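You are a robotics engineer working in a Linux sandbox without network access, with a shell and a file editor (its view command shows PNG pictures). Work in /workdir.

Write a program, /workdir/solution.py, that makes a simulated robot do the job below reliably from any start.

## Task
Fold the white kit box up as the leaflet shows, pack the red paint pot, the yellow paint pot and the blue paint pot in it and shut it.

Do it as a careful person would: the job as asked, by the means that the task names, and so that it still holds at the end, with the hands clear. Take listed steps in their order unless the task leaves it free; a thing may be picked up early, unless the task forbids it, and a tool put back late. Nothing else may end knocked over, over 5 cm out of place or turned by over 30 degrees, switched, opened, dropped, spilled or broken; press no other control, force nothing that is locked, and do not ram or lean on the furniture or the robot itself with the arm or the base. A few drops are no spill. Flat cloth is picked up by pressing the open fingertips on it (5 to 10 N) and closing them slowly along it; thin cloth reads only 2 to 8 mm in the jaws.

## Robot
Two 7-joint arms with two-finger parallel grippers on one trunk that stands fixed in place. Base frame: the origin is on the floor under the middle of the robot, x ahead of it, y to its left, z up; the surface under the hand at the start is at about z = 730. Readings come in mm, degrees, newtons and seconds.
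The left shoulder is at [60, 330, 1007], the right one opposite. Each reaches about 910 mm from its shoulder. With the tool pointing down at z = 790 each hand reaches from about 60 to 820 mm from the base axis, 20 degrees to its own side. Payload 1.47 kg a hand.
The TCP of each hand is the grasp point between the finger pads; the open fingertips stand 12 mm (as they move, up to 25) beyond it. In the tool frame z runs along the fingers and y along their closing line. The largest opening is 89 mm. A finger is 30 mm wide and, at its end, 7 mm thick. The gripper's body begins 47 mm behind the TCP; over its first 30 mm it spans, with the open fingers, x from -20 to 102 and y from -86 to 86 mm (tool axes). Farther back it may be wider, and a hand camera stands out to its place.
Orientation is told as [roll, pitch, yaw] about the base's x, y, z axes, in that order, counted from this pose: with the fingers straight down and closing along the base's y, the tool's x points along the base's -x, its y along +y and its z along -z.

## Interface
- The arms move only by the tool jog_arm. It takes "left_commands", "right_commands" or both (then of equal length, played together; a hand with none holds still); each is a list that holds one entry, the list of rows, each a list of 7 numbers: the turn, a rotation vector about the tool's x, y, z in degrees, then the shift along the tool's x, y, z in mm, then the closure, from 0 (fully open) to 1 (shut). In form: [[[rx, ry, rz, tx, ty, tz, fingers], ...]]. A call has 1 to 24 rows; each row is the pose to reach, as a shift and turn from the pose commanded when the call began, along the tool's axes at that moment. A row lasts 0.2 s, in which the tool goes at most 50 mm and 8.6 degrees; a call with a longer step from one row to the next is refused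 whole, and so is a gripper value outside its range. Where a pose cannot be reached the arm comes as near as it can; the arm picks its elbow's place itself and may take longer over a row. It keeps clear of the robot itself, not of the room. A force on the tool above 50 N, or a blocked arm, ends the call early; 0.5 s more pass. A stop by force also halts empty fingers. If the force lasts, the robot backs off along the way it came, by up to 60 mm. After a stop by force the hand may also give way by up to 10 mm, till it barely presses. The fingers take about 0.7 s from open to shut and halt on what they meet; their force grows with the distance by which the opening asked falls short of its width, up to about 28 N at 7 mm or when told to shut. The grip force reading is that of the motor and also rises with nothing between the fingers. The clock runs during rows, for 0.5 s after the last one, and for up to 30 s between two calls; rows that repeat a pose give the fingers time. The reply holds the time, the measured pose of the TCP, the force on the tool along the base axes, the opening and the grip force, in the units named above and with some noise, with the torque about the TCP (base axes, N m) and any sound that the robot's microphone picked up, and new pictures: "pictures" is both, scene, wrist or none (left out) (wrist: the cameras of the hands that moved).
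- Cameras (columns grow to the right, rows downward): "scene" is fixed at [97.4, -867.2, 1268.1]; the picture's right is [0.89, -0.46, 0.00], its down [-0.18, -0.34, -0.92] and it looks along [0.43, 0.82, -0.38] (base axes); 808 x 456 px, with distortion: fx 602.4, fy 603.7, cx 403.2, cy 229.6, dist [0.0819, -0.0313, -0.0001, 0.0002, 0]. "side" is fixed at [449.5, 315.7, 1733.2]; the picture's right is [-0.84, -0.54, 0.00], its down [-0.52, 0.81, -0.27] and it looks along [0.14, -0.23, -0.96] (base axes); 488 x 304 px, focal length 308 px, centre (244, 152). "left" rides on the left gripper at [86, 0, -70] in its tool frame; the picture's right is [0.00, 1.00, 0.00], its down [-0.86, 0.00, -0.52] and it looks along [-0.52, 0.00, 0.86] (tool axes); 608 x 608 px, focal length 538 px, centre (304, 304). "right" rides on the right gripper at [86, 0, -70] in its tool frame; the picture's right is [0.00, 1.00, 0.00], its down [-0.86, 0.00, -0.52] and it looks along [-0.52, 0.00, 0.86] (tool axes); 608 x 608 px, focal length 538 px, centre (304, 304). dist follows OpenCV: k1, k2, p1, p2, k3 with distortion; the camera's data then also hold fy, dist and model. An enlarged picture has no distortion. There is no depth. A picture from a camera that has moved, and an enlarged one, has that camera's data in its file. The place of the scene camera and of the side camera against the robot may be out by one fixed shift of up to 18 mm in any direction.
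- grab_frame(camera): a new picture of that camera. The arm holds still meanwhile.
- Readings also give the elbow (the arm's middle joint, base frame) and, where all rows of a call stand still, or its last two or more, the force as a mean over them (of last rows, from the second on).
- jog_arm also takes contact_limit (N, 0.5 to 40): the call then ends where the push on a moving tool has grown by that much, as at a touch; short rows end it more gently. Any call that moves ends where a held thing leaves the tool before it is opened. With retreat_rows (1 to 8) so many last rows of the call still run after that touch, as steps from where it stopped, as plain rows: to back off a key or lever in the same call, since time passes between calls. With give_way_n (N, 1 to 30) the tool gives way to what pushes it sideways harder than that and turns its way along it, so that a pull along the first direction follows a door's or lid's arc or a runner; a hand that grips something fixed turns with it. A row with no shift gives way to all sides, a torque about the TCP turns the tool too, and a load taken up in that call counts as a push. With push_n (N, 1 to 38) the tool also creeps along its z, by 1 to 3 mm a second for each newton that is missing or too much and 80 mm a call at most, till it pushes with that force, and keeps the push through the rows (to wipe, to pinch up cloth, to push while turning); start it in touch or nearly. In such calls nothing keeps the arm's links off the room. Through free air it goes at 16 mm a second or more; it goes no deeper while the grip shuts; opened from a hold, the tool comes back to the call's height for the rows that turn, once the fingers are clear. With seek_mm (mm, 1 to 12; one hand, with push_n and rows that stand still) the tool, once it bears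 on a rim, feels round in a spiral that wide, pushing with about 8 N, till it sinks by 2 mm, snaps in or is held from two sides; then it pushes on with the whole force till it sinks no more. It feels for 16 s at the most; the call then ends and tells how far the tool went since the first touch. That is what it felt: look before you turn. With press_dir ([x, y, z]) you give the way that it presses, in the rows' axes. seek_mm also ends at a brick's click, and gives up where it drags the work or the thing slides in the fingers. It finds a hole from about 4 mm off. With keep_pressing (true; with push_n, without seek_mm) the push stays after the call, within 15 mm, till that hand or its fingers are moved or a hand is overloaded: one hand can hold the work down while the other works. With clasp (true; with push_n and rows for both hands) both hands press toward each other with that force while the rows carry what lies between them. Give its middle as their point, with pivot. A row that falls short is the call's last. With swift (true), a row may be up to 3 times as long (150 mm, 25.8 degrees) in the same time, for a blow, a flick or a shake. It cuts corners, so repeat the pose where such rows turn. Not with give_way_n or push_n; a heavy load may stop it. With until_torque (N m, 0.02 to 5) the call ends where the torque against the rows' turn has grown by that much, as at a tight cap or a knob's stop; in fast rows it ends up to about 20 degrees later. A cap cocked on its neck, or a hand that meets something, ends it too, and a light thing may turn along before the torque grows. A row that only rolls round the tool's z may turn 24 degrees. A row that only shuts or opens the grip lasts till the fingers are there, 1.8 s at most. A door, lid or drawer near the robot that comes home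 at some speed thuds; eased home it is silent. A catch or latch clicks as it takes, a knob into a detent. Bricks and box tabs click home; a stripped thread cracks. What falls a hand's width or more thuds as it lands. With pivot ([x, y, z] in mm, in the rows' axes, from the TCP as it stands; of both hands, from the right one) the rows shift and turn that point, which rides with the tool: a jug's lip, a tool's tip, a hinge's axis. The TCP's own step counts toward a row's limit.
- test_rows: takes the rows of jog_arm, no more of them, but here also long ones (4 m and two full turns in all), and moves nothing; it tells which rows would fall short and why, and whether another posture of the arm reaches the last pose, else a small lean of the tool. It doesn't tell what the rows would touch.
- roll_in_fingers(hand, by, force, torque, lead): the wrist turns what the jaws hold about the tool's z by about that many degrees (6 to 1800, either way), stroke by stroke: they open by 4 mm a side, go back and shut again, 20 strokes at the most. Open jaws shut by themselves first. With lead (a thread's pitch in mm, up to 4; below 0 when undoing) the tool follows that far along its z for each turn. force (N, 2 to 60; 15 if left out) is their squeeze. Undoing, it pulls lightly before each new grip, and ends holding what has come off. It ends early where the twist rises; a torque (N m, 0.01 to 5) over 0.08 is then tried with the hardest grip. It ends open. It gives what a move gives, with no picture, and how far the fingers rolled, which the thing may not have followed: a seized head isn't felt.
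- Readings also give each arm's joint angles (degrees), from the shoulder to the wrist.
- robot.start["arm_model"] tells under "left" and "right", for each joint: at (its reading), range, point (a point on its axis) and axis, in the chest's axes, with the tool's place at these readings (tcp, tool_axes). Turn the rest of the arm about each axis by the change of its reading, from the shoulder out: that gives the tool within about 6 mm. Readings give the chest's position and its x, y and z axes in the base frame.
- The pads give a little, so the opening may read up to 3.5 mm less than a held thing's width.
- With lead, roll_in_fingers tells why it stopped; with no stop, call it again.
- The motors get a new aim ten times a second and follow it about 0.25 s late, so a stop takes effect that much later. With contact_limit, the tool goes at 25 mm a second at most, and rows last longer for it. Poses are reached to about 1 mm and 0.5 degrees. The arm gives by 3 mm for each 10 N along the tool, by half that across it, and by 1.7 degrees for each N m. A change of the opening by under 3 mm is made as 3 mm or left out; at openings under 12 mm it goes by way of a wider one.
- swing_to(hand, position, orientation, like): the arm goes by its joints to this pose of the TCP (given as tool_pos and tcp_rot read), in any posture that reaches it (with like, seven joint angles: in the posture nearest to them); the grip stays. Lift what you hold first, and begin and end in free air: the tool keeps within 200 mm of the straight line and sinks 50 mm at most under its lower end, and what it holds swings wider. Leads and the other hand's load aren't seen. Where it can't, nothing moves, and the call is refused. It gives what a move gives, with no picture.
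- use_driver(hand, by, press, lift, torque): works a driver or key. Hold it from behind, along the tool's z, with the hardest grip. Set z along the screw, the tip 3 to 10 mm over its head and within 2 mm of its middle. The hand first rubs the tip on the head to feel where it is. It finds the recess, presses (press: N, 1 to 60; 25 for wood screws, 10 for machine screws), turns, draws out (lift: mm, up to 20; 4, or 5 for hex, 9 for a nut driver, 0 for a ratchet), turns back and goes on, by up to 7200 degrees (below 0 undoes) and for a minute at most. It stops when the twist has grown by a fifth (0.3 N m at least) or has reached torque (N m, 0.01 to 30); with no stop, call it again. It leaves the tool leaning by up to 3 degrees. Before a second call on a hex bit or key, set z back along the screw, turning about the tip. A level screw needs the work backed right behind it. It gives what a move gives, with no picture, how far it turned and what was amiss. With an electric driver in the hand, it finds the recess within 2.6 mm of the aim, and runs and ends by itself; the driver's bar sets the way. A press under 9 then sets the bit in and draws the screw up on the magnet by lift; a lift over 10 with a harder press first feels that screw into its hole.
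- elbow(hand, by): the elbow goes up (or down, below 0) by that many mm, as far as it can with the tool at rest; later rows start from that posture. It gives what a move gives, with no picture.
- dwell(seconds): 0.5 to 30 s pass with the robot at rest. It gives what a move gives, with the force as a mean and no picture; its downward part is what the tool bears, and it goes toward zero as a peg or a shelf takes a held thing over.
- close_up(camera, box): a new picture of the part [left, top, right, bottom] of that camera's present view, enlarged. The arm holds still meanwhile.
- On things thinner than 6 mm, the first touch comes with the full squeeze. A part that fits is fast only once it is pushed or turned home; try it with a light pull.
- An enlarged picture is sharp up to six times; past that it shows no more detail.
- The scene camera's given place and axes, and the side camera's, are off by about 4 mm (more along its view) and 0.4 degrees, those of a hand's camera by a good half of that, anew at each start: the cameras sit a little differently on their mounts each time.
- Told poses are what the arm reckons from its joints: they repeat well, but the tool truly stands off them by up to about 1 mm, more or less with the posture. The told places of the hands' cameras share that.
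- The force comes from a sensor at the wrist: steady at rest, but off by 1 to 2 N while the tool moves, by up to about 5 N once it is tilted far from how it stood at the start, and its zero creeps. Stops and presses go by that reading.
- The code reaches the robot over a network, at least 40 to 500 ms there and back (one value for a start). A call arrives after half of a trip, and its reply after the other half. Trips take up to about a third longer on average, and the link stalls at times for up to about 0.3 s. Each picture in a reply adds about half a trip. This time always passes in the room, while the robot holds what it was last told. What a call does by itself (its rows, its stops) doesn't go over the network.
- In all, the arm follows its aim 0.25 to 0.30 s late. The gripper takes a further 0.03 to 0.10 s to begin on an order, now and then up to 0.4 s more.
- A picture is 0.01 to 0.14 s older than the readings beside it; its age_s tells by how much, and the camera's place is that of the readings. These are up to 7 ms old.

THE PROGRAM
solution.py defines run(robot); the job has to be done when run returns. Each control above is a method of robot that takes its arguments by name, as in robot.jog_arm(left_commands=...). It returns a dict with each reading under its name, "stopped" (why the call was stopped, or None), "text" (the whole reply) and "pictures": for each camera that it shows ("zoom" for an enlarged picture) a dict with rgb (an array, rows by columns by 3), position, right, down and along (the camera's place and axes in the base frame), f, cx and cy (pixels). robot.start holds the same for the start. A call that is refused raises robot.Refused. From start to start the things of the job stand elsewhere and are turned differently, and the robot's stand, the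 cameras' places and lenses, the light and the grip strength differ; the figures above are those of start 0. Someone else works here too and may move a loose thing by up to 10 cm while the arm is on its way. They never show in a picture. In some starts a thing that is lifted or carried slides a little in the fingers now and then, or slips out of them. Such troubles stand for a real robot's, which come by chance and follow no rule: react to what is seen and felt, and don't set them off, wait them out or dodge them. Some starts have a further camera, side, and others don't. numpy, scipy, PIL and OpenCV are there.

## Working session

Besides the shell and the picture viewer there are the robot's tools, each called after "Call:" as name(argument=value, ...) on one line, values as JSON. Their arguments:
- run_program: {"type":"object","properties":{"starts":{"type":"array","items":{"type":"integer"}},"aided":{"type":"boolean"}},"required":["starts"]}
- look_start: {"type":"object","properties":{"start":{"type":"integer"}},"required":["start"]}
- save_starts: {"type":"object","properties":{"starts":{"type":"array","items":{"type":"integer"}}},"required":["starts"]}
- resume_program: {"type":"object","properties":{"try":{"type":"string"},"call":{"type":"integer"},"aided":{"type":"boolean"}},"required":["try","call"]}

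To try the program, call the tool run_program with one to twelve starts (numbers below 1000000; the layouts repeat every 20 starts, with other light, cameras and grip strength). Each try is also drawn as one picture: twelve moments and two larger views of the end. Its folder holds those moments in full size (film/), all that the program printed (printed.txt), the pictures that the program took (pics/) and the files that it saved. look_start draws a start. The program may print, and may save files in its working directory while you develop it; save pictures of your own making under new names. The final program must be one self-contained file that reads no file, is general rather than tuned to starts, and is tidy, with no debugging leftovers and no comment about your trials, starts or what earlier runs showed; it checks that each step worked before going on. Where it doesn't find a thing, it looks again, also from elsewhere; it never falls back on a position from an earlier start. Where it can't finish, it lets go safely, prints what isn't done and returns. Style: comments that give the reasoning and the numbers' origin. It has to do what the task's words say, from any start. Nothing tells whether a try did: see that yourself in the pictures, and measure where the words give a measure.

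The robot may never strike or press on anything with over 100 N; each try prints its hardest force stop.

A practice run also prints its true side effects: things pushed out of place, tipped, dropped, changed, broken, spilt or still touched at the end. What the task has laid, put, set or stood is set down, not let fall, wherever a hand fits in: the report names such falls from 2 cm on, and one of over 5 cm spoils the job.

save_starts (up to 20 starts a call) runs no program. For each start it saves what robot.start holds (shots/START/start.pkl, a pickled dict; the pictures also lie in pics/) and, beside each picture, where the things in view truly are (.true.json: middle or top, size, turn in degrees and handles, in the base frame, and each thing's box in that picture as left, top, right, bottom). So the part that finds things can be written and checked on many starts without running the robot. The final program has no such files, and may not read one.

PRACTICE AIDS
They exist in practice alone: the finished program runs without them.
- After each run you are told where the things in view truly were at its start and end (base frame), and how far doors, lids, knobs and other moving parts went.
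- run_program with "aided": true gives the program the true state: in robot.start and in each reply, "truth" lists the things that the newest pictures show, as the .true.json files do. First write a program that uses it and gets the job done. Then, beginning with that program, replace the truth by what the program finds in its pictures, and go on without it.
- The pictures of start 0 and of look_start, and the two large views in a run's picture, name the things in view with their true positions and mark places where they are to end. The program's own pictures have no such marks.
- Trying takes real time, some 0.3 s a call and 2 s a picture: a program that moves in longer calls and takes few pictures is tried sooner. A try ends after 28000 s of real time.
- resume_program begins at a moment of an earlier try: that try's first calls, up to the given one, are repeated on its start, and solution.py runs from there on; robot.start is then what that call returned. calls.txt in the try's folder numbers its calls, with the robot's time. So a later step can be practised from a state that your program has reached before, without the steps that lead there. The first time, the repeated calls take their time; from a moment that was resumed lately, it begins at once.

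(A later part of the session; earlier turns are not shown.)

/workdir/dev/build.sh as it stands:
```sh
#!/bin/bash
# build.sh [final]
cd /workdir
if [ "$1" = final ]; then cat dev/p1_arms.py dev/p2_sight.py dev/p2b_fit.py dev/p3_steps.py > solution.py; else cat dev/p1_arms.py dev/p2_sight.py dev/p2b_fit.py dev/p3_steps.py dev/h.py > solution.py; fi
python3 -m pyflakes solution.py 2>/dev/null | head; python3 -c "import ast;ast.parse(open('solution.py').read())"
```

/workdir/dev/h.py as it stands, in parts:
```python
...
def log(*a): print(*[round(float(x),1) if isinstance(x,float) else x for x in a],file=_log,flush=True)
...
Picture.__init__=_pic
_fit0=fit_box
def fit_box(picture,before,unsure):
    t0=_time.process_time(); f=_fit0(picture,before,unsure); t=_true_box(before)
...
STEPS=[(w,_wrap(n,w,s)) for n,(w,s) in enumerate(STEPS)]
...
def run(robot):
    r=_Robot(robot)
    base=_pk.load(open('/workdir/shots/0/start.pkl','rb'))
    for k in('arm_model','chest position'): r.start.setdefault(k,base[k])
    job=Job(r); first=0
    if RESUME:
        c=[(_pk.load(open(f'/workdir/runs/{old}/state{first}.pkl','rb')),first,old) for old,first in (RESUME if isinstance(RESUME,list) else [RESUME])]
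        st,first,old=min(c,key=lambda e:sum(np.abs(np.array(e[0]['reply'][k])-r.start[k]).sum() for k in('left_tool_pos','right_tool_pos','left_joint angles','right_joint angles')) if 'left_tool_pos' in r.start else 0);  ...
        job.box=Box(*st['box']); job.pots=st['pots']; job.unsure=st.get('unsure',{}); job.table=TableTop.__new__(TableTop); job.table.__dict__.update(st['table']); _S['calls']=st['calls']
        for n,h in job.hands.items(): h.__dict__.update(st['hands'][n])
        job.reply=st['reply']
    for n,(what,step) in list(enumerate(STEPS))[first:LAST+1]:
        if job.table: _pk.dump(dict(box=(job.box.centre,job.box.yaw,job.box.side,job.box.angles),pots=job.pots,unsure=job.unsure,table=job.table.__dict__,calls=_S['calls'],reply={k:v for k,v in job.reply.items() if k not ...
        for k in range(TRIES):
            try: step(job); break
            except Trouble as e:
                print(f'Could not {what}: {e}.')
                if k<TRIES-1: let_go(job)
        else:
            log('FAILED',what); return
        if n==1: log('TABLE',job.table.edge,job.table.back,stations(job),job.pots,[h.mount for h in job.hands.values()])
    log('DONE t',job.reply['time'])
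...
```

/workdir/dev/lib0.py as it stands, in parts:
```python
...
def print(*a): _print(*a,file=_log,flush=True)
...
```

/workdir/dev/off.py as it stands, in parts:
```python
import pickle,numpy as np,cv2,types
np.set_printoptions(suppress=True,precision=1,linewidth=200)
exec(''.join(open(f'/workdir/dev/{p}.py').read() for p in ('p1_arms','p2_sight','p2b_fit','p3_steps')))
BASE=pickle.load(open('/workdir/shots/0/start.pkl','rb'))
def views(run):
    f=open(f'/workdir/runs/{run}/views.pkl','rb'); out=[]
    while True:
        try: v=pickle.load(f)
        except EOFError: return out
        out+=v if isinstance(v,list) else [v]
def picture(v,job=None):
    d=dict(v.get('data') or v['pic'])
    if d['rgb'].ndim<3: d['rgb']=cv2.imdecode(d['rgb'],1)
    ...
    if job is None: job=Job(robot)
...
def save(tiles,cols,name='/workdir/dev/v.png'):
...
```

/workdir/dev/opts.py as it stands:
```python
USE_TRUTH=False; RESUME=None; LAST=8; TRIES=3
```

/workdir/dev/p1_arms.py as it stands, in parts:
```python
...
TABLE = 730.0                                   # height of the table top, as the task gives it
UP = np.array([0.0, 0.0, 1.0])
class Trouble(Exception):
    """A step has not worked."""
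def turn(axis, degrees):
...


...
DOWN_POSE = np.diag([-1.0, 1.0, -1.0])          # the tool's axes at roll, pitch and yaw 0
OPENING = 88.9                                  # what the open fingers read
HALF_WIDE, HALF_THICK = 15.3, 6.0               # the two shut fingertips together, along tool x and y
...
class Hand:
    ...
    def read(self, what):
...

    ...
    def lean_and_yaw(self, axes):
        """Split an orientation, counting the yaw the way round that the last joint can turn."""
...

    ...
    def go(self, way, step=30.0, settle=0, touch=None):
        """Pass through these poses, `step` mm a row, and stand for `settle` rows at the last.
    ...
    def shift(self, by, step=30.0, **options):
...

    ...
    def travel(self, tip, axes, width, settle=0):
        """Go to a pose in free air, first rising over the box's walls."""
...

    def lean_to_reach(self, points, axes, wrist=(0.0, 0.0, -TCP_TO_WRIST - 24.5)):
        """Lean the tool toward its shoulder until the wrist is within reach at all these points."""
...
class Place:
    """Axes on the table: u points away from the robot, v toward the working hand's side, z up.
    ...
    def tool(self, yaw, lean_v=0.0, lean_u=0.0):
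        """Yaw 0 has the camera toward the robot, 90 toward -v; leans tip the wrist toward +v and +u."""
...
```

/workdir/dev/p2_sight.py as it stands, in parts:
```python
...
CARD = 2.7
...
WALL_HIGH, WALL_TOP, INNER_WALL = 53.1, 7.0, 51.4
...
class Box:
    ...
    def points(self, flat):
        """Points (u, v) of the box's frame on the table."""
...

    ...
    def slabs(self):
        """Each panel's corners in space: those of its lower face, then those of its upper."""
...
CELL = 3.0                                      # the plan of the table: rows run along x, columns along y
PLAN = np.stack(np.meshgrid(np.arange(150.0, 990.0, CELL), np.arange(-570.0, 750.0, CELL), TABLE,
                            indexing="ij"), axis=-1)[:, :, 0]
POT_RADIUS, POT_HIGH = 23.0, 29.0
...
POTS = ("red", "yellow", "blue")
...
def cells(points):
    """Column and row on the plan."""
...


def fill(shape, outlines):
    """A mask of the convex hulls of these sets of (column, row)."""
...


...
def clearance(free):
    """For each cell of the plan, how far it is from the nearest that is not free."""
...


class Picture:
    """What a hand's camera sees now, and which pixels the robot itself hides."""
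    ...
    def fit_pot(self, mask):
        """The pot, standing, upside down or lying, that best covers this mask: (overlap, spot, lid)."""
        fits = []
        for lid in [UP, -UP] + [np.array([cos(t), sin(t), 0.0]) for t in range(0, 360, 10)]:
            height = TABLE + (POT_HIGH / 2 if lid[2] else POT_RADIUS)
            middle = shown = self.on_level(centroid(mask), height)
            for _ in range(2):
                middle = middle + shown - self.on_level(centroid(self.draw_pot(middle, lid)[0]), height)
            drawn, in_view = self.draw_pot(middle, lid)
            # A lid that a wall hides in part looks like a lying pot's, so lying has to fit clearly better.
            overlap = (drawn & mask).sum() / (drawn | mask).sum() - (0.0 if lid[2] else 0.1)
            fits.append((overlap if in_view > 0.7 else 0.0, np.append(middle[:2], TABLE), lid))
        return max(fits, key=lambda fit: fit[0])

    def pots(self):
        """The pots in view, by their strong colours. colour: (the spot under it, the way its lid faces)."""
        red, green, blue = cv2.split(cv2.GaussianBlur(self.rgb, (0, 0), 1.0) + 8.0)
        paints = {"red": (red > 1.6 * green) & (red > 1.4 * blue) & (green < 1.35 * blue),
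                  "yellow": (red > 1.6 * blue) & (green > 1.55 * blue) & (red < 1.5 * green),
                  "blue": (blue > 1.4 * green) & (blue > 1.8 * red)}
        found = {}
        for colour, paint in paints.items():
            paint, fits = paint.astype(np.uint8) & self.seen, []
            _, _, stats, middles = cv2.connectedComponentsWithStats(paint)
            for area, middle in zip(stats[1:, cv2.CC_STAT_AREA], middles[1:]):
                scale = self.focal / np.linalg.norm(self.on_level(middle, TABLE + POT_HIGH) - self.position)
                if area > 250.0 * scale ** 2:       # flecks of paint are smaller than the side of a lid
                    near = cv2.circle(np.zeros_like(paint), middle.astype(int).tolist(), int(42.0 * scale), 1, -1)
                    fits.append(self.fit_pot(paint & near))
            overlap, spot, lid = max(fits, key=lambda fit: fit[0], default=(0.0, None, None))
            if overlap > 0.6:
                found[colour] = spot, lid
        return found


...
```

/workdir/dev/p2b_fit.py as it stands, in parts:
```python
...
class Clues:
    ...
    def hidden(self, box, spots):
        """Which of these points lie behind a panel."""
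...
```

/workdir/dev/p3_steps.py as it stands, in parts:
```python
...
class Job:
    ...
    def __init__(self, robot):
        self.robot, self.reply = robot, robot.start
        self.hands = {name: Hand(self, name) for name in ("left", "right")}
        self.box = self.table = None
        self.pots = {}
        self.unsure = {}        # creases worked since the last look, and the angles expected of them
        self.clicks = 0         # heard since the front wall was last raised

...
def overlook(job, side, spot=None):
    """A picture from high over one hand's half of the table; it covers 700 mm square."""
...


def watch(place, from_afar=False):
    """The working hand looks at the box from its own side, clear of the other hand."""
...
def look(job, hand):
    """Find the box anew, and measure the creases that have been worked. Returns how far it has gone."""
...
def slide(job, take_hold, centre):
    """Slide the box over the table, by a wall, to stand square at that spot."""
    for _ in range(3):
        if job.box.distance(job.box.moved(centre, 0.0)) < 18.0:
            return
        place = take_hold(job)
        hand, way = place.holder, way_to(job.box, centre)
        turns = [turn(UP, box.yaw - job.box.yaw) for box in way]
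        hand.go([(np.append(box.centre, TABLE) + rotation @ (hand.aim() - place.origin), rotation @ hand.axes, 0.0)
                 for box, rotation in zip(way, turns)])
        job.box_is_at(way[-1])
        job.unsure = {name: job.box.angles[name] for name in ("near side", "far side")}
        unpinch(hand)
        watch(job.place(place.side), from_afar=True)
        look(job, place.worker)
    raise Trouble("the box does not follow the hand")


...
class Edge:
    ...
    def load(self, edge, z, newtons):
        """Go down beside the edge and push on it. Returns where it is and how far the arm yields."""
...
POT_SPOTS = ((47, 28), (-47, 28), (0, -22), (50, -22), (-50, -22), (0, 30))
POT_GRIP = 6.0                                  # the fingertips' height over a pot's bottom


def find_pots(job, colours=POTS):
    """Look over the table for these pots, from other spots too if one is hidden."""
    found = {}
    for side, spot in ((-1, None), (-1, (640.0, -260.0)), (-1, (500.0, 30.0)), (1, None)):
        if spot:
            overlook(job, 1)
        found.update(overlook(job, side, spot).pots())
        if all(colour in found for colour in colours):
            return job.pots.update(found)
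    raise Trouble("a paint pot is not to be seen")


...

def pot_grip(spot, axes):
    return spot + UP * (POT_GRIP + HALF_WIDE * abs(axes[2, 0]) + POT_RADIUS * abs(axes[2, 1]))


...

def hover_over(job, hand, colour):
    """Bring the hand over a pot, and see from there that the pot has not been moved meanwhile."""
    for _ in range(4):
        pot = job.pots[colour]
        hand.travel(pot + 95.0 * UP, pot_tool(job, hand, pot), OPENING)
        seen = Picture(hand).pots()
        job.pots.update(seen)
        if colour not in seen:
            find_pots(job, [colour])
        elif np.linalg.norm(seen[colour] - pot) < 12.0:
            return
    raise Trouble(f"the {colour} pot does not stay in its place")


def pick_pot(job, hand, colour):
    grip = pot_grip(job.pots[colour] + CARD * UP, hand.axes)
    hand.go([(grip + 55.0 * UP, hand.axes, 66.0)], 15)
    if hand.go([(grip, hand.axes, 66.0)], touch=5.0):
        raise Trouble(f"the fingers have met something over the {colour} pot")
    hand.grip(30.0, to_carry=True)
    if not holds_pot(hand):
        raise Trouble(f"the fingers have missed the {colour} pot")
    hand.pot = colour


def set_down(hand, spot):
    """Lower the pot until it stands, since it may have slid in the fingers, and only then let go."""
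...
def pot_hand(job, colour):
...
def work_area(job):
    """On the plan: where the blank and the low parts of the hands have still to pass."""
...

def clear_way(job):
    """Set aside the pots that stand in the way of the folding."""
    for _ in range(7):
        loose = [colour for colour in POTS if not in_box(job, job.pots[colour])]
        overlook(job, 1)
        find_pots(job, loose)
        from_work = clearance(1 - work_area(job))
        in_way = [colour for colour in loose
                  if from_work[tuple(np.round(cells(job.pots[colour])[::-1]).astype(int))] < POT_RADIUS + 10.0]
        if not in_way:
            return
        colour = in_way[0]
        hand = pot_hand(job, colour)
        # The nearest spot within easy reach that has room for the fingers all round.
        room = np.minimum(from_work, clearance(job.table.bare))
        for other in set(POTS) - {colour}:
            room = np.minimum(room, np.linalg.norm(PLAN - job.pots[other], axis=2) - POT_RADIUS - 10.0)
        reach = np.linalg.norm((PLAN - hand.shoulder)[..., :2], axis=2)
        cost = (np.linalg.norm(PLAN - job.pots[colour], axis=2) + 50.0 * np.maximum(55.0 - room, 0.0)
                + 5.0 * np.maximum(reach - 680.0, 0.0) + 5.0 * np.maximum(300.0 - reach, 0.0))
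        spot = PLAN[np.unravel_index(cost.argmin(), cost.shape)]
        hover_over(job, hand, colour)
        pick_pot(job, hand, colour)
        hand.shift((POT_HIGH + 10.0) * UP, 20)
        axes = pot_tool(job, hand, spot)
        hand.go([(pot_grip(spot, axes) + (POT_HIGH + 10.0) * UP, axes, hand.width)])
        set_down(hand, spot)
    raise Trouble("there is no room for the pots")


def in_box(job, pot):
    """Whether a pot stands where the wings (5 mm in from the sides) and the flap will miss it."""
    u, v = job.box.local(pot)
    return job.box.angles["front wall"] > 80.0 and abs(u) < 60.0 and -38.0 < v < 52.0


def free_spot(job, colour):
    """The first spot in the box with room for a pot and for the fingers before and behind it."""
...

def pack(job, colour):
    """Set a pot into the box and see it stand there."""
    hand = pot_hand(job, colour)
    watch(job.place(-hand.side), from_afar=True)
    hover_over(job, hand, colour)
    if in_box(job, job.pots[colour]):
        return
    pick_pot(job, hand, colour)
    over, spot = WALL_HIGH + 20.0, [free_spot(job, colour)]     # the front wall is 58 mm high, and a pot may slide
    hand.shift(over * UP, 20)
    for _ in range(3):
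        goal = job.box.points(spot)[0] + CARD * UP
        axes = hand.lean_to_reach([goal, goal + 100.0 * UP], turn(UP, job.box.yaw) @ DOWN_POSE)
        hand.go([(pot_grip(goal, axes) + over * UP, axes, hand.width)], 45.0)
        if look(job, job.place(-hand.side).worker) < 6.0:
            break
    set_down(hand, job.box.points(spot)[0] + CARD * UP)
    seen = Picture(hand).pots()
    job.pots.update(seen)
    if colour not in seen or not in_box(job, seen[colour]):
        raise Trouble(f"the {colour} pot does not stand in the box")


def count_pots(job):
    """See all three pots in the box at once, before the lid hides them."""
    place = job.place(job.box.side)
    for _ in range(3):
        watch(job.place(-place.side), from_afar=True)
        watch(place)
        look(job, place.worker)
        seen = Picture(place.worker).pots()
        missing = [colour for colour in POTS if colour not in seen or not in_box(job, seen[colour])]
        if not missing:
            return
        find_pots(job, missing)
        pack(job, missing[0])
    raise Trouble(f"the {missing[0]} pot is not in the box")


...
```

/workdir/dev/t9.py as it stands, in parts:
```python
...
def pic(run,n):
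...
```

```bash
cd /workdir/dev; python3 - <<'E'
s=open('p2_sight.py').read()
s=s.replace('''            overlap = (drawn & mask).sum() / (drawn | mask).sum() - (0.0 if lid[2] else 0.1)
            fits.append((overlap if in_view > 0.7 else 0.0, np.append(middle[:2], TABLE), lid))
        return max(fits, key=lambda fit: fit[0])
''','''            fits.append(((drawn & mask).sum() / (drawn | mask).sum() - (0.0 if lid[2] else 0.1), in_view, middle, lid))
        overlap, in_view, middle, lid = max(fits, key=lambda fit: fit[0])
        return overlap * (in_view > 0.8), np.append(middle[:2], TABLE), lid
''')
s=s.replace("            for _ in range(2):\n                middle = middle + shown","            for _ in range(3):\n                middle = middle + shown")
open('p2_sight.py','w').write(s)

s=open('p3_steps.py').read()
s=s.replace('''        self.pots = {}
''','''        self.pots, self.lids = {}, {}       # by colour: the spot under each pot, the way its lid faces
''')
a=s.index('def find_pots('); b=s.index('def pot_grip(')
s=s[:a]+'''def see_pots(job, picture):
    """Note the pots that show in this picture, and return their colours."""
    seen = picture.pots()
    for colour, (spot, lid) in seen.items():
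        job.pots[colour], job.lids[colour] = spot, lid
    return set(seen)


def find_pots(job, colours=POTS):
    """Look over the table for these pots, from other spots too if one is hidden."""
    missing = set(colours)
    for side, spot in ((-1, None), (-1, (640.0, -260.0)), (-1, (500.0, 30.0)), (1, None)):
        if spot:
            overlook(job, 1)
        missing -= see_pots(job, overlook(job, side, spot))
        if not missing:
            return
    raise Trouble(f"the {missing.pop()} pot is not to be seen")


def at_cells(plan, points):
    columns, rows = np.round(cells(points)).astype(int).T
    return plan[np.clip(rows, 0, plan.shape[0] - 1), np.clip(columns, 0, plan.shape[1] - 1)]


def room_round(job, colour):
    """On the plan: how far it is to the nearest standing panel, or to a pot other than this."""
    standing = [cells(slab.reshape(-1, 3)) for slab in job.box.slabs() if slab[..., 2].max() > TABLE + 12.0]
    return np.min([clearance(1 - fill(PLAN.shape[:2], standing))]
                  + [np.linalg.norm(PLAN - job.pots[other], axis=2) - POT_RADIUS for other in POTS if other != colour], axis=0)


def over_spot(hand, spot, yaw=None):
    """The tool's axes over a spot. Unless a yaw is given, the camera is toward the shoulder: a lean
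    for reach is then about the closing line, and the pads stay upright on a pot."""
    if yaw is None:
        out = spot - hand.shoulder
        yaw = hand.side * max(hand.side * np.degrees(np.arctan2(out[1], out[0])) + 12.0, -10.0)
    yaw = hand.side * ((hand.side * yaw + 20.0) % 180.0 - 20.0)     # half a turn gives the same grip
    return hand.lean_to_reach([spot + 10.0 * UP, spot + 100.0 * UP], turn(UP, yaw) @ DOWN_POSE)


def pot_tool(job, hand, colour):
    """Across a pot that lies; else the handiest way that has 8 mm of room for both fingers."""
    spot, lid, room = job.pots[colour], job.lids[colour], room_round(job, colour)
    if not lid[2]:
        return over_spot(hand, spot, np.degrees(np.arctan2(lid[1], lid[0])))
    handy = hand.lean_and_yaw(over_spot(hand, spot))[1]
    fingers = np.array([(x, y, 0.0) for x in (-HALF_WIDE, 0.0, HALF_WIDE) for y in (-45.0, -33.0, 33.0, 45.0)])
    return over_spot(hand, spot, max(handy + hand.side * np.arange(0.0, 180.0, 10.0),
                                     key=lambda yaw: min(at_cells(room, spot + fingers @ turn(UP, yaw).T).min(), 8.0)))


'''+s[b:]
a=s.index('def hover_over('); b=s.index('    if hand.go([(grip, hand.axes, 66.0)], touch=5.0):')
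s=s[:a]+'''def hover_over(job, hand, colour):
    """Bring the hand over a pot, and see from there that the pot has not been moved meanwhile."""
    for _ in range(4):
        pot = job.pots[colour]
        hand.travel(pot + 95.0 * UP, over_spot(hand, pot), OPENING)
        if colour not in see_pots(job, Picture(hand)):
            find_pots(job, [colour])
        elif np.linalg.norm(job.pots[colour] - pot) < 12.0:
            return
    raise Trouble(f"the {colour} pot does not stay in its place")


def pick_pot(job, hand, colour, axes):
    grip = pot_grip(job.pots[colour] + CARD * UP, axes)
    hand.go([(grip + 85.0 * UP, axes, OPENING), (grip + 55.0 * UP, axes, 66.0)], 15)
'''+s[b:]
a=s.index('def clear_way('); b=s.index('def in_box(')
s=s[:a]+'''def spare_spot(job, hand, colour, outward=0.0):
    """The nearest spot for a pot that is out of the way and within easy reach, with room for the
    fingers all round, and for a hand that lies low that far `outward`."""
    room = room_round(job, colour) - 10.0
    room = np.min([clearance(1 - work_area(job)), clearance(job.table.bare)]
                  + [np.roll(room, -hand.side * step, axis=1) for step in range(int(outward / CELL) + 1)], axis=0)
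    reach = np.linalg.norm((PLAN - hand.shoulder)[..., :2], axis=2)
    cost = (np.linalg.norm(PLAN - job.pots[colour], axis=2) + 50.0 * np.maximum(55.0 - room, 0.0)
            + 5.0 * np.maximum(reach - 680.0, 0.0) + 5.0 * np.maximum(300.0 - reach, 0.0))
    return PLAN[np.unravel_index(cost.argmin(), cost.shape)]


def move_pot(job, hand, colour, spot, over, first, last):
    """Take a pot with the tool's axes `first`, lift it by `over` and set it down there with `last`."""
    pick_pot(job, hand, colour, first)
    hand.shift(over * UP, 20)
    hand.go([(pot_grip(spot, last) + over * UP, last, hand.width)])
    set_down(hand, spot)
    job.pots[colour] = spot


def clear_way(job):
    """Set aside the pots that stand in the way of the folding."""
    for _ in range(7):
        loose = [colour for colour in POTS if not in_box(job, job.pots[colour])]
        overlook(job, 1)
        find_pots(job, loose)
        from_work = clearance(1 - work_area(job))
        in_way = [colour for colour in loose if at_cells(from_work, job.pots[colour]) < POT_RADIUS + 10.0]
        if not in_way:
            return
        colour = in_way[0]
        hand = pot_hand(job, colour)
        hover_over(job, hand, colour)
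        spot = spare_spot(job, hand, colour)
        move_pot(job, hand, colour, spot, POT_HIGH + 10.0, pot_tool(job, hand, colour), over_spot(hand, spot))
    raise Trouble("there is no room for the pots")


def stand_up(job, hand, colour):
    """Hover over a pot. If a slip has left it on its side or its lid, turn it upright first.

    The hand can lean from -12 degrees, where its camera just clears the walls, to 65, where its
    back nears the table. That is enough for a quarter turn, since the pot tips over at 57."""
    for _ in range(6):
        hover_over(job, hand, colour)
        pot, lid = job.pots[colour], job.lids[colour]
        if lid[2] > 0.0:
            return
        spot, place = spare_spot(job, hand, colour, 110.0), Place(job, pot, 0.0, hand.side)
        if np.linalg.norm(spot - pot) > 25.0 or abs(lid @ place.u) > 0.2:
            move_pot(job, hand, colour, spot, OVER_WALLS, pot_tool(job, hand, colour), over_spot(hand, spot, 90.0))
        else:
            leans = (65, -12) if lid @ place.v > 0.5 else (-12, 65)
            move_pot(job, hand, colour, pot, 25.0, *(place.tool(90, lean) for lean in leans))
    raise Trouble(f"the {colour} pot does not stand upright")


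'''+s[b:]
s=s.replace('''POT_GRIP = 6.0                                  # the fingertips' height over a pot's bottom
''','''POT_GRIP = 6.0                                  # the fingertips' height over a pot's bottom
OVER_WALLS = WALL_HIGH + 20.0                   # the front wall is 58 mm high, and a pot may slide in the fingers
''')
a=s.index('def pack('); b=s.index('def count_pots(')
s=s[:a]+'''def pack(job, colour):
    """Set a pot into the box and see it stand there."""
    hand = pot_hand(job, colour)
    watch(job.place(-hand.side), from_afar=True)
    stand_up(job, hand, colour)
    if in_box(job, job.pots[colour]):
        return
    pick_pot(job, hand, colour, pot_tool(job, hand, colour))
    spot = [free_spot(job, colour)]
    hand.shift(OVER_WALLS * UP, 20)
    for _ in range(3):
        goal = job.box.points(spot)[0] + CARD * UP
        axes = hand.lean_to_reach([goal, goal + 100.0 * UP], turn(UP, job.box.yaw) @ DOWN_POSE)
        hand.go([(pot_grip(goal, axes) + OVER_WALLS * UP, axes, hand.width)], 45.0)
        if look(job, job.place(-hand.side).worker) < 6.0:
            break
    set_down(hand, job.box.points(spot)[0] + CARD * UP)
    if colour not in see_pots(job, Picture(hand)) or not in_box(job, job.pots[colour]) or job.lids[colour][2] <= 0.0:
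        raise Trouble(f"the {colour} pot does not stand in the box")


'''+s[b:]
s=s.replace('''        seen = Picture(place.worker).pots()
        missing = [colour for colour in POTS if colour not in seen or not in_box(job, seen[colour])]''','''        seen = see_pots(job, Picture(place.worker))
        missing = [colour for colour in POTS if colour not in seen or not in_box(job, job.pots[colour])]''')
open('p3_steps.py','w').write(s)

s=open('h.py').read()
s=s.replace("job.pots=st['pots'];","job.pots=st['pots']; job.lids=st.get('lids',dict.fromkeys(POTS,UP)); job.clicks=st.get('clicks',2*(first>8));")
s=s.replace("pots=job.pots,unsure","pots=job.pots,lids=job.lids,clicks=job.clicks,unsure")
s=s.replace("_fit0=fit_box\n",'''_pots0=Picture.pots
def _pots(s):
    r=_pots0(s); T=_S['truth']
    log('POTS',_S['calls'],*[f"{c} {v[0][:2]} lid {v[1]} true {T.get(c+' paint pot',{}).get('centre')}" for c,v in r.items()]); return r
Picture.pots=_pots
_fit0=fit_box
''')
open('h.py','w').write(s)
E
python3 - <<'E'
import json,glob
t=json.load(open(glob.glob('/workdir/shots/0/**/*scene*.true.json',recursive=True)[0]))
print([x for x in (t if isinstance(t,list) else t.get('things',t)) if 'pot' in str(x)][:1])
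E
grep -n "STEP" ../runs/048_start55/log.txt ../runs/044_start36/log.txt| grep -E "STEP 12"; cat ../runs/048_start55/calls.txt | sed -n 1,5p
```

```text
[{'name': 'red paint pot', 'centre': [558.0, -56.0, 744.0], 'size': [46.0, 46.0, 29.0], 'yaw': -14.0, 'tilt': 0, 'foot_top_z': [730.0, 759.0], 'box': [413, 281, 439, 308]}]
../runs/048_start55/log.txt:290:STEP 12 pack the red pot call 310 t 660.1
../runs/044_start36/log.txt:311:STEP 12 pack the red pot call 336 t 716.2
1 1.8 s swing_to
2 4.9 s swing_to
3 6.4 s jog_arm
4 6.5 s grab_frame
5 8.0 s jog_arm
```

```bash
cd /workdir; sed -i "s/true {T.get(c+' paint pot',{}).get('centre')}/true {[T.get(c+' paint pot',{}).get(k) for k in('centre','tilt')]}/" dev/h.py; cat > dev/mess.py <<'E'
def _mess(job):
    def tip(colour,n):
        hand=pot_hand(job,colour); watch(job.place(-hand.side), from_afar=True)
        hover_over(job,hand,colour); spot=spare_spot(job,hand,colour,110.0)
        move_pot(job,hand,colour,spot,40.0,pot_tool(job,hand,colour),over_spot(hand,spot,90.0))
        for _ in range(n):
            hover_over(job,hand,colour); pot=job.pots[colour]; place=Place(job,pot,0.0,hand.side)
            move_pot(job,hand,colour,pot,25.0,place.tool(90,-12),place.tool(90,65))
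        hover_over(job,hand,colour)
        return hand
    for colour,n,where,yaw in MESS:
        hand=tip(colour,n)
        if where is not None:
            spot=job.box.points([where])[0]
            move_pot(job,hand,colour,spot+CARD*UP*(abs(where[1])<80),75.0,pot_tool(job,hand,colour),over_spot(hand,spot,yaw))
            job.pots[colour]=spot
    overlook(job,1); overlook(job,-1).pots(); log('MESS DONE',_S['calls'])
_s12=STEPS[12][1]
def _m(job):
    if not _S.get('messed'): _S['messed']=True; _mess(job)
    _s12(job)
STEPS[12]=(STEPS[12][0],_m)
E
cat > dev/opts.py <<'E'
USE_TRUTH=False; RESUME=('048_start55',12); LAST=15; TRIES=2
MESS=[('red',2,None,0),('yellow',1,(30,-150),40),('blue',2,(-62,-20),0)]
INJECT=open('/workdir/dev/mess.py').read()
E
dev/build.sh; sed -n 308,312p runs/048_start55/calls.txt
```

```text
308 655.3 s grab_frame
309 658.7 s jog_arm
310 660.1 s jog_arm
311 665.6 s jog_arm
312 667.2 s jog_arm
```

Call:
resume_program(try="048_start55", call=310, aided=true)

```text
start 55: the program ran to its end; ended at 763 s after 59 calls; force stops 0; side effects: none; picture: runs/050_start55/film.png
truly, at the start (base frame, mm): white kit box middle [594.0, 122.0, 731.0], turned 5.0 degrees; red paint pot middle [793.0, -90.0, 744.0], turned -156.0 degrees; white kit box inside top [594.0, 124.0, 733.0], turned 5.0 degrees; yellow paint pot middle [568.0, -201.0, 744.0], turned -22.0 degrees; blue paint pot middle [661.0, -135.0, 744.0], turned -7.0 degrees; white kit box inner wall middle [608.0, -50.0, 731.0], turned to -0.0 degrees (shut 90.0, open 0.0); white kit box left back ear middle [462.0, 224.0, 731.0], turned to 0.0 degrees (shut 90.0, open 0.0); white kit box left side middle [471.0, 112.0, 731.0], turned to 0.0 degrees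 (shut 90.0, open 0.0); white kit box wall top middle [606.0, -21.0, 731.0], turned to -0.0 degrees (shut 90.0, open 0.0); white kit box front wall middle [603.0, 9.0, 731.0], turned to -0.0 degrees (shut 90.0, open 0.0); white kit box left front ear middle [481.0, 0.0, 731.0], turned to -0.0 degrees (shut 90.0, open 0.0); white kit box left lid wing middle [464.0, 337.0, 731.0], turned to 0.0 degrees (shut 90.0, open 0.0); white kit box back wall middle [585.0, 235.0, 731.0], turned to -0.0 degrees (shut 90.0, open 0.0); white kit box lid middle [576.0, 343.0, 731.0], turned to 0.0 degrees (shut 90.0, open 0.0); white kit box right front ear middle [726.0, 20.0, 731.0], turned to -0.0 degrees (shut 90.0, open 0.0); white kit box right back ear middle [708.0, 244.0, 731.0], turned to 0.0 degrees (shut 90.0, open 0.0)
truly, at the end (base frame, mm): white kit box middle [520.0, 29.0, 732.0], turned 1.0 degrees; red paint pot middle [726.0, -207.0, 753.0], turned 166.0 degrees; white kit box inside top [520.0, 31.0, 733.0], turned 1.0 degrees; yellow paint pot middle [568.0, -201.0, 744.0], turned -22.0 degrees; blue paint pot middle [661.0, -135.0, 744.0], turned -7.0 degrees
truly, parts that move: white kit box inner wall turns from 90 (shut) to 0 (open) degrees: -0 at the start, -0 to 122.5 on the way, 95.7 at the end; white kit box left back ear turns from 90 (shut) to 0 (open) degrees: 0 at the start, -18.2 to 162.3 on the way, 85.5 at the end; white kit box left side turns from 90 (shut) to 0 (open) degrees: 0 at the start, 0 to 142.8 on the way, 88.9 at the end; white kit box wall top turns from 90 (shut) to 0 (open) degrees: -0 at the start, -0 to 87 on the way, 83.5 at the end; white kit box front wall turns from 90 (shut) to 0 (open) degrees: -0 at the start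, -0.1 to 90.6 on the way, 89.5 at the end; white kit box left front ear turns from 90 (shut) to 0 (open) degrees: -0 at the start, -18.2 to 163.9 on the way, 89.6 at the end; white kit box left lid wing turns from 90 (shut) to 0 (open) degrees: 0 at the start, 0 to 168.6 on the way, 97.1 at the end; white kit box back wall turns from 90 (shut) to 0 (open) degrees: -0 at the start, -0.1 to 0.8 on the way, -0 at the end
Could not pack the red pot: the red pot is not to be seen.
Could not pack the red pot: the red pot is not to be seen.
```

```bash
cd /workdir; cut -c1-220 runs/050_start55/log.txt; cd dev; python3 - <<'E'
from off import *
T=[]
for v in views('050_start55'):
    p=picture(v); p.hand.mount=v['mount']; print(v['call'],v['who'],v['hand'])
    if v['hand']=='right' and len(T)<6: T.append(p.rgb.astype(np.uint8))
save(T,3)
E
```

```text
RESUMED 048_start55 12
 312 r hover_over<tip [ 270.2 -123.4   94.6] F [0.2 0.1 0.2] w 88.9 q [  57   48 -168] 
POTS 313 red [791.9 -88.1] lid [0. 0. 1.] true [[793.0, -90.0, 744.0], 0]
 314 r pick_pot<move_pot [ 269.9 -120.3   69.9] F [ 0.5 -0.2  0.3] w 65.5 q [  59   45 -168] 
 315 r pick_pot<move_pot [ 270.4 -120.4   14.4] F [ 0.6 -0.1  0.1] w 65.5 q [  58   40 -167] 
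 316 r pick_pot<move_pot [ 270.2 -121.1   14.5] F [ 0.8 -0.1 -0.7] w 45.5 q [  59   40 -167] 
 317 r move_pot<tip [ 270.6 -121.6   56.2] F [ 0.4  0.  -0.9] w 45.5 q [  60   44 -167] 
 318 r move_pot<tip [ 203.3 -227.2   46.5] F [ 0.4 -0.2 -0.7] w 45.5 q [ 65  63 -86] 
 319 r set_down<move_pot [ 203.3 -227.1   46.5] F [ 0.3 -0.2 -0.7] w 45.5 q [ 65  63 -86] 
 320 r set_down<move_pot [ 203.3 -227.5   16.6] F [0.7 0.2 0.6] w 45.5 q [ 65  60 -86] 
 321 r set_down<move_pot [ 202.6 -226.7   16.5] F [ 0.9 -0.3  0. ] w 45.5 q [ 66  60 -86] 
 322 r set_down<move_pot [ 202.8 -227.1   15.5] F [ 0.7 -0.1 -0.2] w 58.0 q [ 66  59 -86] 
 323 r set_down<move_pot [ 202.9 -226.9  101.3] F [0.2 0.  0. ] w 58.0 q [ 62  69 -84] 
 324 r set_down<move_pot [ 202.9 -226.8  100.7] F [ 0.3 -0.2 -0.3] w 88.9 q [ 63  68 -84] 
 325 r hover_over<tip [ 202.  -226.6   93.9] F [ 0.7  0.2 -0.2] w 88.9 q [  64   66 -168] 
POTS 326 red [ 723.4 -198.8] lid [0. 0. 1.] true [[724.0, -200.0, 744.0], 0]
 327 r pick_pot<move_pot [ 198.9 -229.6   65.6] F [ 0.6 -0.2  0.1] w 65.5 q [ 60  69 -78] 
 328 r pick_pot<move_pot [ 199.  -230.6   10.1] F [ 0.4 -0.3 -0.2] w 65.5 q [ 61  63 -77] 
 329 r pick_pot<move_pot [ 199.  -230.5   10.7] F [ 0.6  0.  -0.1] w 45.5 q [ 61  64 -77] 
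 330 r move_pot<tip [ 199.4 -230.5   36. ] F [ 0.5 -0.1 -0.8] w 45.5 q [ 60  66 -77] 
 331 r move_pot<tip [ 199.3 -230.4   44.4] F [ 0.3  0.2 -0.7] w 45.5 q [  61   75 -124] 
 332 r set_down<move_pot [ 199.  -230.2   43.9] F [ 0.5  0.2 -0.7] w 45.5 q [  61   75 -124] 
 333 r set_down<move_pot [ 198.9 -230.6   23.7] F [0.  0.7 0.3] w 45.5 q [  60   75 -125] 
 334 r set_down<move_pot [ 198.9 -230.7   23.7] F [-0.1  0.6  0.2] w 45.5 q [  60   75 -125] 
 335 r set_down<move_pot [ 199.8 -230.4   24.2] F [ 0.2  0.2 -0.3] w 58.0 q [  59   75 -125] 
 336 r set_down<move_pot [ 198.3 -229.6  107.9] F [ 0.3  0.6 -0.4] w 58.0 q [  66   76 -120] 
 337 r set_down<move_pot [ 199.1 -230.4  109.4] F [ 0.5  0.3 -0.5] w 88.9 q [  66   76 -120] 
 338 r hover_over<tip [ 200.4 -230.7   95.4] F [ 0.3 -1.   0.4] w 88.9 q [  65   66 -167] 
POTS 339
 340 r overlook<find_pots [   8.  -239.8  505. ] F [ 0.6  0.1 -0.4] w 88.9 q [ 69 104 -85] 
POTS 341 yellow [ 567.3 -200.9] lid [0. 0. 1.] true [[568.0, -201.0, 744.0], 0] blue [ 660.8 -135.4] lid [0. 0. 1.] true [[661.0, -135.0, 744.0], 0]
 342 l overlook<find_pots [ 13.  301.2 505.1] F [-0.2 -0.9 -0.3] w 88.4 q [ 60 115 -96] 
 344 r overlook<find_pots [  63.4 -327.4  502.1] F [ 0.3  0.3 -0.1] w 88.9 q [ 55 107 -95] 
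POTS 345 red [ 725.3 -206.8] lid [-0. -1.  0.] true [[726.0, -207.0, 753.0], 87] yellow [ 567.5 -201.2] lid [0. 0. 1.] true [[568.0, -201.0, 744.0], 0] blue [ 661.2 -135.6] lid [0. 0. 1.] true [[661.0, -135.0, 744.0], 0]
 346 r hover_over<tip [ 202.7 -238.6   96.7] F [ 0.8 -0.1  0.5] w 88.9 q [  64   66 -167] 
POTS 347
 348 r overlook<find_pots [   7.3 -240.   505.1] F [ 0.2 -0.1 -0.7] w 88.9 q [ 69 105 -85] 
POTS 349 yellow [ 567.2 -200.7] lid [0. 0. 1.] true [[568.0, -201.0, 744.0], 0] blue [ 660.8 -135.1] lid [0. 0. 1.] true [[661.0, -135.0, 744.0], 0]
 351 r overlook<find_pots [  64.  -327.2  502.5] F [ 0.5  0.3 -0.1] w 88.9 q [ 54 108 -95] 
POTS 352 yellow [ 567.7 -201.4] lid [0. 0. 1.] true [[568.0, -201.0, 744.0], 0] blue [ 661.5 -135.8] lid [0. 0. 1.] true [[661.0, -135.0, 744.0], 0]
 354 r overlook<find_pots [-19.2 -29.5 505.5] F [ 0.5 -0.1 -0.2] w 88.9 q [ 70  88 -63] 
POTS 355 yellow [ 566.8 -200.6] lid [0. 0. 1.] true [[568.0, -201.0, 744.0], 0] blue [ 660.4 -134.9] lid [0. 0. 1.] true [[661.0, -135.0, 744.0], 0]
POTS 356
STEP 12 pack the red pot call 356 t 742.4
 357 l watch<pack [  0.3 355.4 283.4] F [-0.6 -1.5 -0.4] w 88.4 q [ 103   96 -128] 
 358 r hover_over<stand_up [ 202.3 -238.8   96.2] F [0.4 0.  0.5] w 88.9 q [  64   66 -167] 
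POTS 359
 360 r overlook<find_pots [   7.8 -240.2  505.2] F [ 0.5 -0.1 -0.2] w 88.9 q [ 69 104 -85] 
POTS 361 yellow [ 567.1 -200.9] lid [0. 0. 1.] true [[568.0, -201.0, 744.0], 0] blue [ 660.6 -135.6] lid [0. 0. 1.] true [[661.0, -135.0, 744.0], 0]
 362 l overlook<find_pots [ 13.  301.1 504.4] F [ 0.  -0.8 -0.5] w 88.4 q [ 60 114 -96] 
 364 r overlook<find_pots [  63.9 -327.4  501.9] F [ 0.2 -0.3 -0.2] w 88.9 q [ 55 107 -95] 
POTS 365 yellow [ 567.9 -201.3] lid [0. 0. 1.] true [[568.0, -201.0, 744.0], 0] blue [ 661.5 -135.8] lid [0. 0. 1.] true [[661.0, -135.0, 744.0], 0]
 367 r overlook<find_pots [-19.  -28.8 504.8] F [ 0.2  0.1 -0.3] w 88.9 q [ 70  88 -62] 
POTS 368 yellow [ 566.7 -200.6] lid [0. 0. 1.] true [[568.0, -201.0, 744.0], 0] blue [ 660.2 -134.6] lid [0. 0. 1.] true [[661.0, -135.0, 744.0], 0]
POTS 369
TROUBLE the red pot is not to be seen
FAILED pack the red pot
313 hover_over<tip right
326 hover_over<tip right
339 hover_over<tip right
341 overlook<find_pots right
343 overlook<find_pots left
345 overlook<find_pots right
347 hover_over<tip right
349 overlook<find_pots right
350 overlook<find_pots left
352 overlook<find_pots right
353 overlook<find_pots left
355 overlook<find_pots right
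356 overlook<find_pots left
359 hover_over<stand_up right
361 overlook<find_pots right
363 overlook<find_pots left
365 overlook<find_pots right
366 overlook<find_pots left
368 overlook<find_pots right
369 overlook<find_pots left
```

View /workdir/dev/v.png

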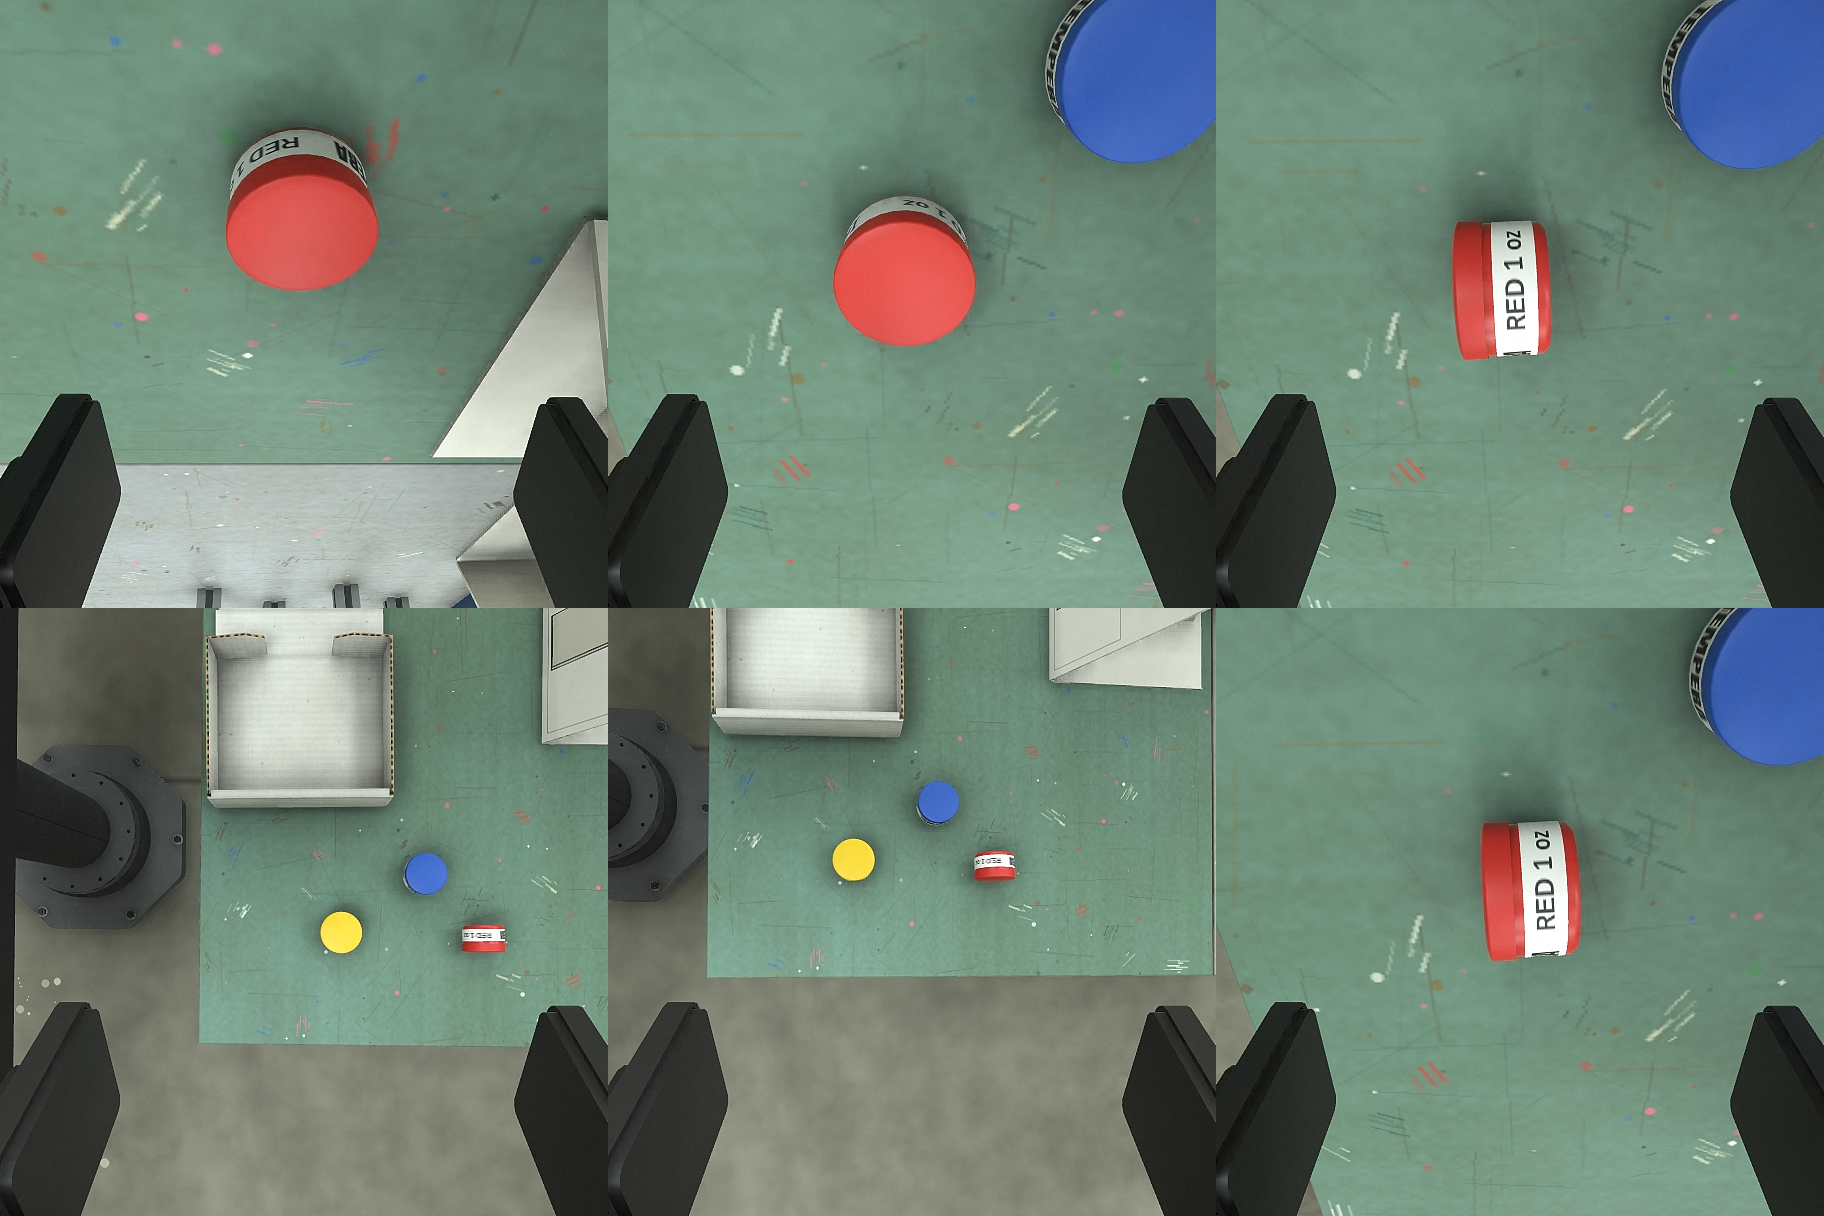

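```bash
cd /workdir/dev; cat > t14.py <<'E'
from t9 import *
import off
from scipy.optimize import minimize
cases=[]
def grab(p,want):
    M=[]; f0=Picture.fit_pot
    p.fit_pot=lambda m:(M.append(m),(0,None,None))[1]; p.pots(); del p.fit_pot
    return M
for v in views('050_start55'):
    if v['call'] in (313,326,339,341,345,347,352,355):
        p=picture(v); p.hand.mount=v['mount']; M=grab(p,None); cases.append((v['call'],p,M[0]))
for n in ('398_right','396_right'):
    p=pic('047_start42',n); M=grab(p,None); cases.append((n,p,M[-2] if n[:3]=='398' else M[-2]))
def ev(x,show=False):
    off.POT_PARTS=((-14.5,x[0],x[1],1),(x[0],x[2],x[3],0),(x[2],x[4],x[3],1),(x[4],14.5,x[5],1)); out=[]
    for n,p,m in cases:
        o,s,l=p.fit_pot(m); out.append(o)
        if show: print(n,round(o,2),s,l)
    return -np.mean(out)
x=np.array([-10.5,20.5,2.5,21.8,5.5,23]); ev(x,True)
r=minimize(ev,x,method='Nelder-Mead',options=dict(maxfev=120,initial_simplex=np.r_[[x],x+0.7*np.eye(6)])); print(r.x.round(2).tolist()); ev(r.x,True)
E
python3 t14.py
```

```text
313 0.94 [792.5 -87.9 730. ] [0. 0. 1.]
326 0.95 [ 723.5 -198.8  730. ] [0. 0. 1.]
339 0.72 [ 725.6 -204.9  730. ] [-0. -1.  0.]
341 0.62 [ 725.5 -207.1  730. ] [-0. -1.  0.]
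345 0.68 [ 725.4 -207.1  730. ] [-0. -1.  0.]
347 0.61 [ 724.3 -203.5  730. ] [ 0.2 -1.   0. ]
352 0.65 [ 726.  -207.6  730. ] [-0. -1.  0.]
355 0.96 [ 566.8 -200.7  730. ] [0. 0. 1.]
398_right 0.85 [ 371.7 -245.2  730. ] [-0. -0. -1.]
396_right 0.84 [ 371.1 -244.1  730. ] [-0. -0. -1.]
[-11.48, 20.83, 2.82, 21.84, 6.35, 22.32]
313 0.97 [792.6 -88.  730. ] [0. 0. 1.]
326 0.98 [ 723.6 -198.8  730. ] [0. 0. 1.]
339 0.78 [ 725.7 -204.5  730. ] [-0. -1.  0.]
341 0.74 [ 725.5 -206.5  730. ] [-0. -1.  0.]
345 0.76 [ 725.5 -206.6  730. ] [-0. -1.  0.]
347 0.63 [ 724.1 -202.9  730. ] [ 0.2 -1.   0. ]
352 0.76 [ 725.9 -207.   730. ] [-0. -1.  0.]
355 0.98 [ 566.9 -200.8  730. ] [0. 0. 1.]
398_right 0.91 [ 370.7 -245.3  730. ] [-0. -0. -1.]
396_right 0.91 [ 370.1 -243.5  730. ] [-0. -0. -1.]
```

```bash
cd /workdir/dev; sed -i 's/^POT_PARTS = .*/POT_PARTS = ((-14.5, -11.3, 20.8, 1), (-11.3, 2.9, 21.8, 0), (2.9, 14.5, 22.3, 1))/; s/for t in range(0, 360, 10)\]:/for t in range(0, 360, 5)]:/; s/if overlap > 0.6:/if overlap > 0.5:/' p2_sight.py; sed -i 's/^x=np.array.*/for n,p,m in cases: print(n,p.fit_pot(m))/; /^r=minimize/d' t14.py; python3 t14.py; python3 t12.py $(ls ../runs | grep -E "^04[489]" ) > /tmp/t12.txt; wc -l /tmp/t12.txt; awk '$6!=1 || $5<0.85 || $7>8' /tmp/t12.txt; awk '{print $9}' /tmp/t12.txt | sort -n | tail -1; awk '$3=="hover_over"{n+=$7;o+=$8;k++}END{print n/k,o/k}' /tmp/t12.txt; cd ..; dev/build.sh
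```

```text
313 (np.float64(0.9543853469531525), array([793. , -87.9, 730. ]), array([0., 0., 1.]))
326 (np.float64(0.9720557582073996), array([ 723.9, -198.8,  730. ]), array([0., 0., 1.]))
339 (np.float64(0.7634173206663913), array([ 725.6, -204.6,  730. ]), array([-0., -1.,  0.]))
341 (np.float64(0.65254730713246), array([ 725.4, -207. ,  730. ]), array([-0., -1.,  0.]))
345 (np.float64(0.761764705882353), array([ 725.8, -206.6,  730. ]), array([-0., -1.,  0.]))
347 (np.float64(0.7083058668424522), array([ 724.8, -204.2,  730. ]), array([ 0.1, -1. ,  0. ]))
352 (np.float64(0.7260233918128656), array([ 725.8, -207.3,  730. ]), array([-0., -1.,  0.]))
355 (np.float64(0.9729194187582563), array([ 567. , -201.1,  730. ]), array([0., 0., 1.]))
398_right (np.float64(0.9102904216699246), array([ 370.8, -245.3,  730. ]), array([-0., -0., -1.]))
396_right (np.float64(0.9097082156783649), array([ 370.2, -243.5,  730. ]), array([-0., -0., -1.]))
991 /tmp/t12.txt
044_start20 330 hover_over blue 0 x none 3.3 0.51 3
044_start22 393 hover_over blue 0 x none 4.8 0.33 2
044_start23 16 calibrate red 0 x none 2.8 0.17 1
044_start26 4 overlook yellow 0.95 1 8.3 6.6 0.31 2
044_start26 12 overlook yellow 0.95 1 8.5 6.4 0.33 2
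044_start36 339 hover_over blue 0.83 1 5.5 5.2 0.46 3
048_start42 351 hover_over blue 0 x none 4.8 0.30 2
048_start55 328 hover_over blue 0 x none 2.7 0.32 2
048_start59 69 overlook blue 0 x none 3.0 0.16 1
048_start59 330 hover_over yellow 0 x none 2.3 0.32 2
048_start59 343 pack blue 0 x none 4.1 0.31 2
0.53
1.349 1.664
```

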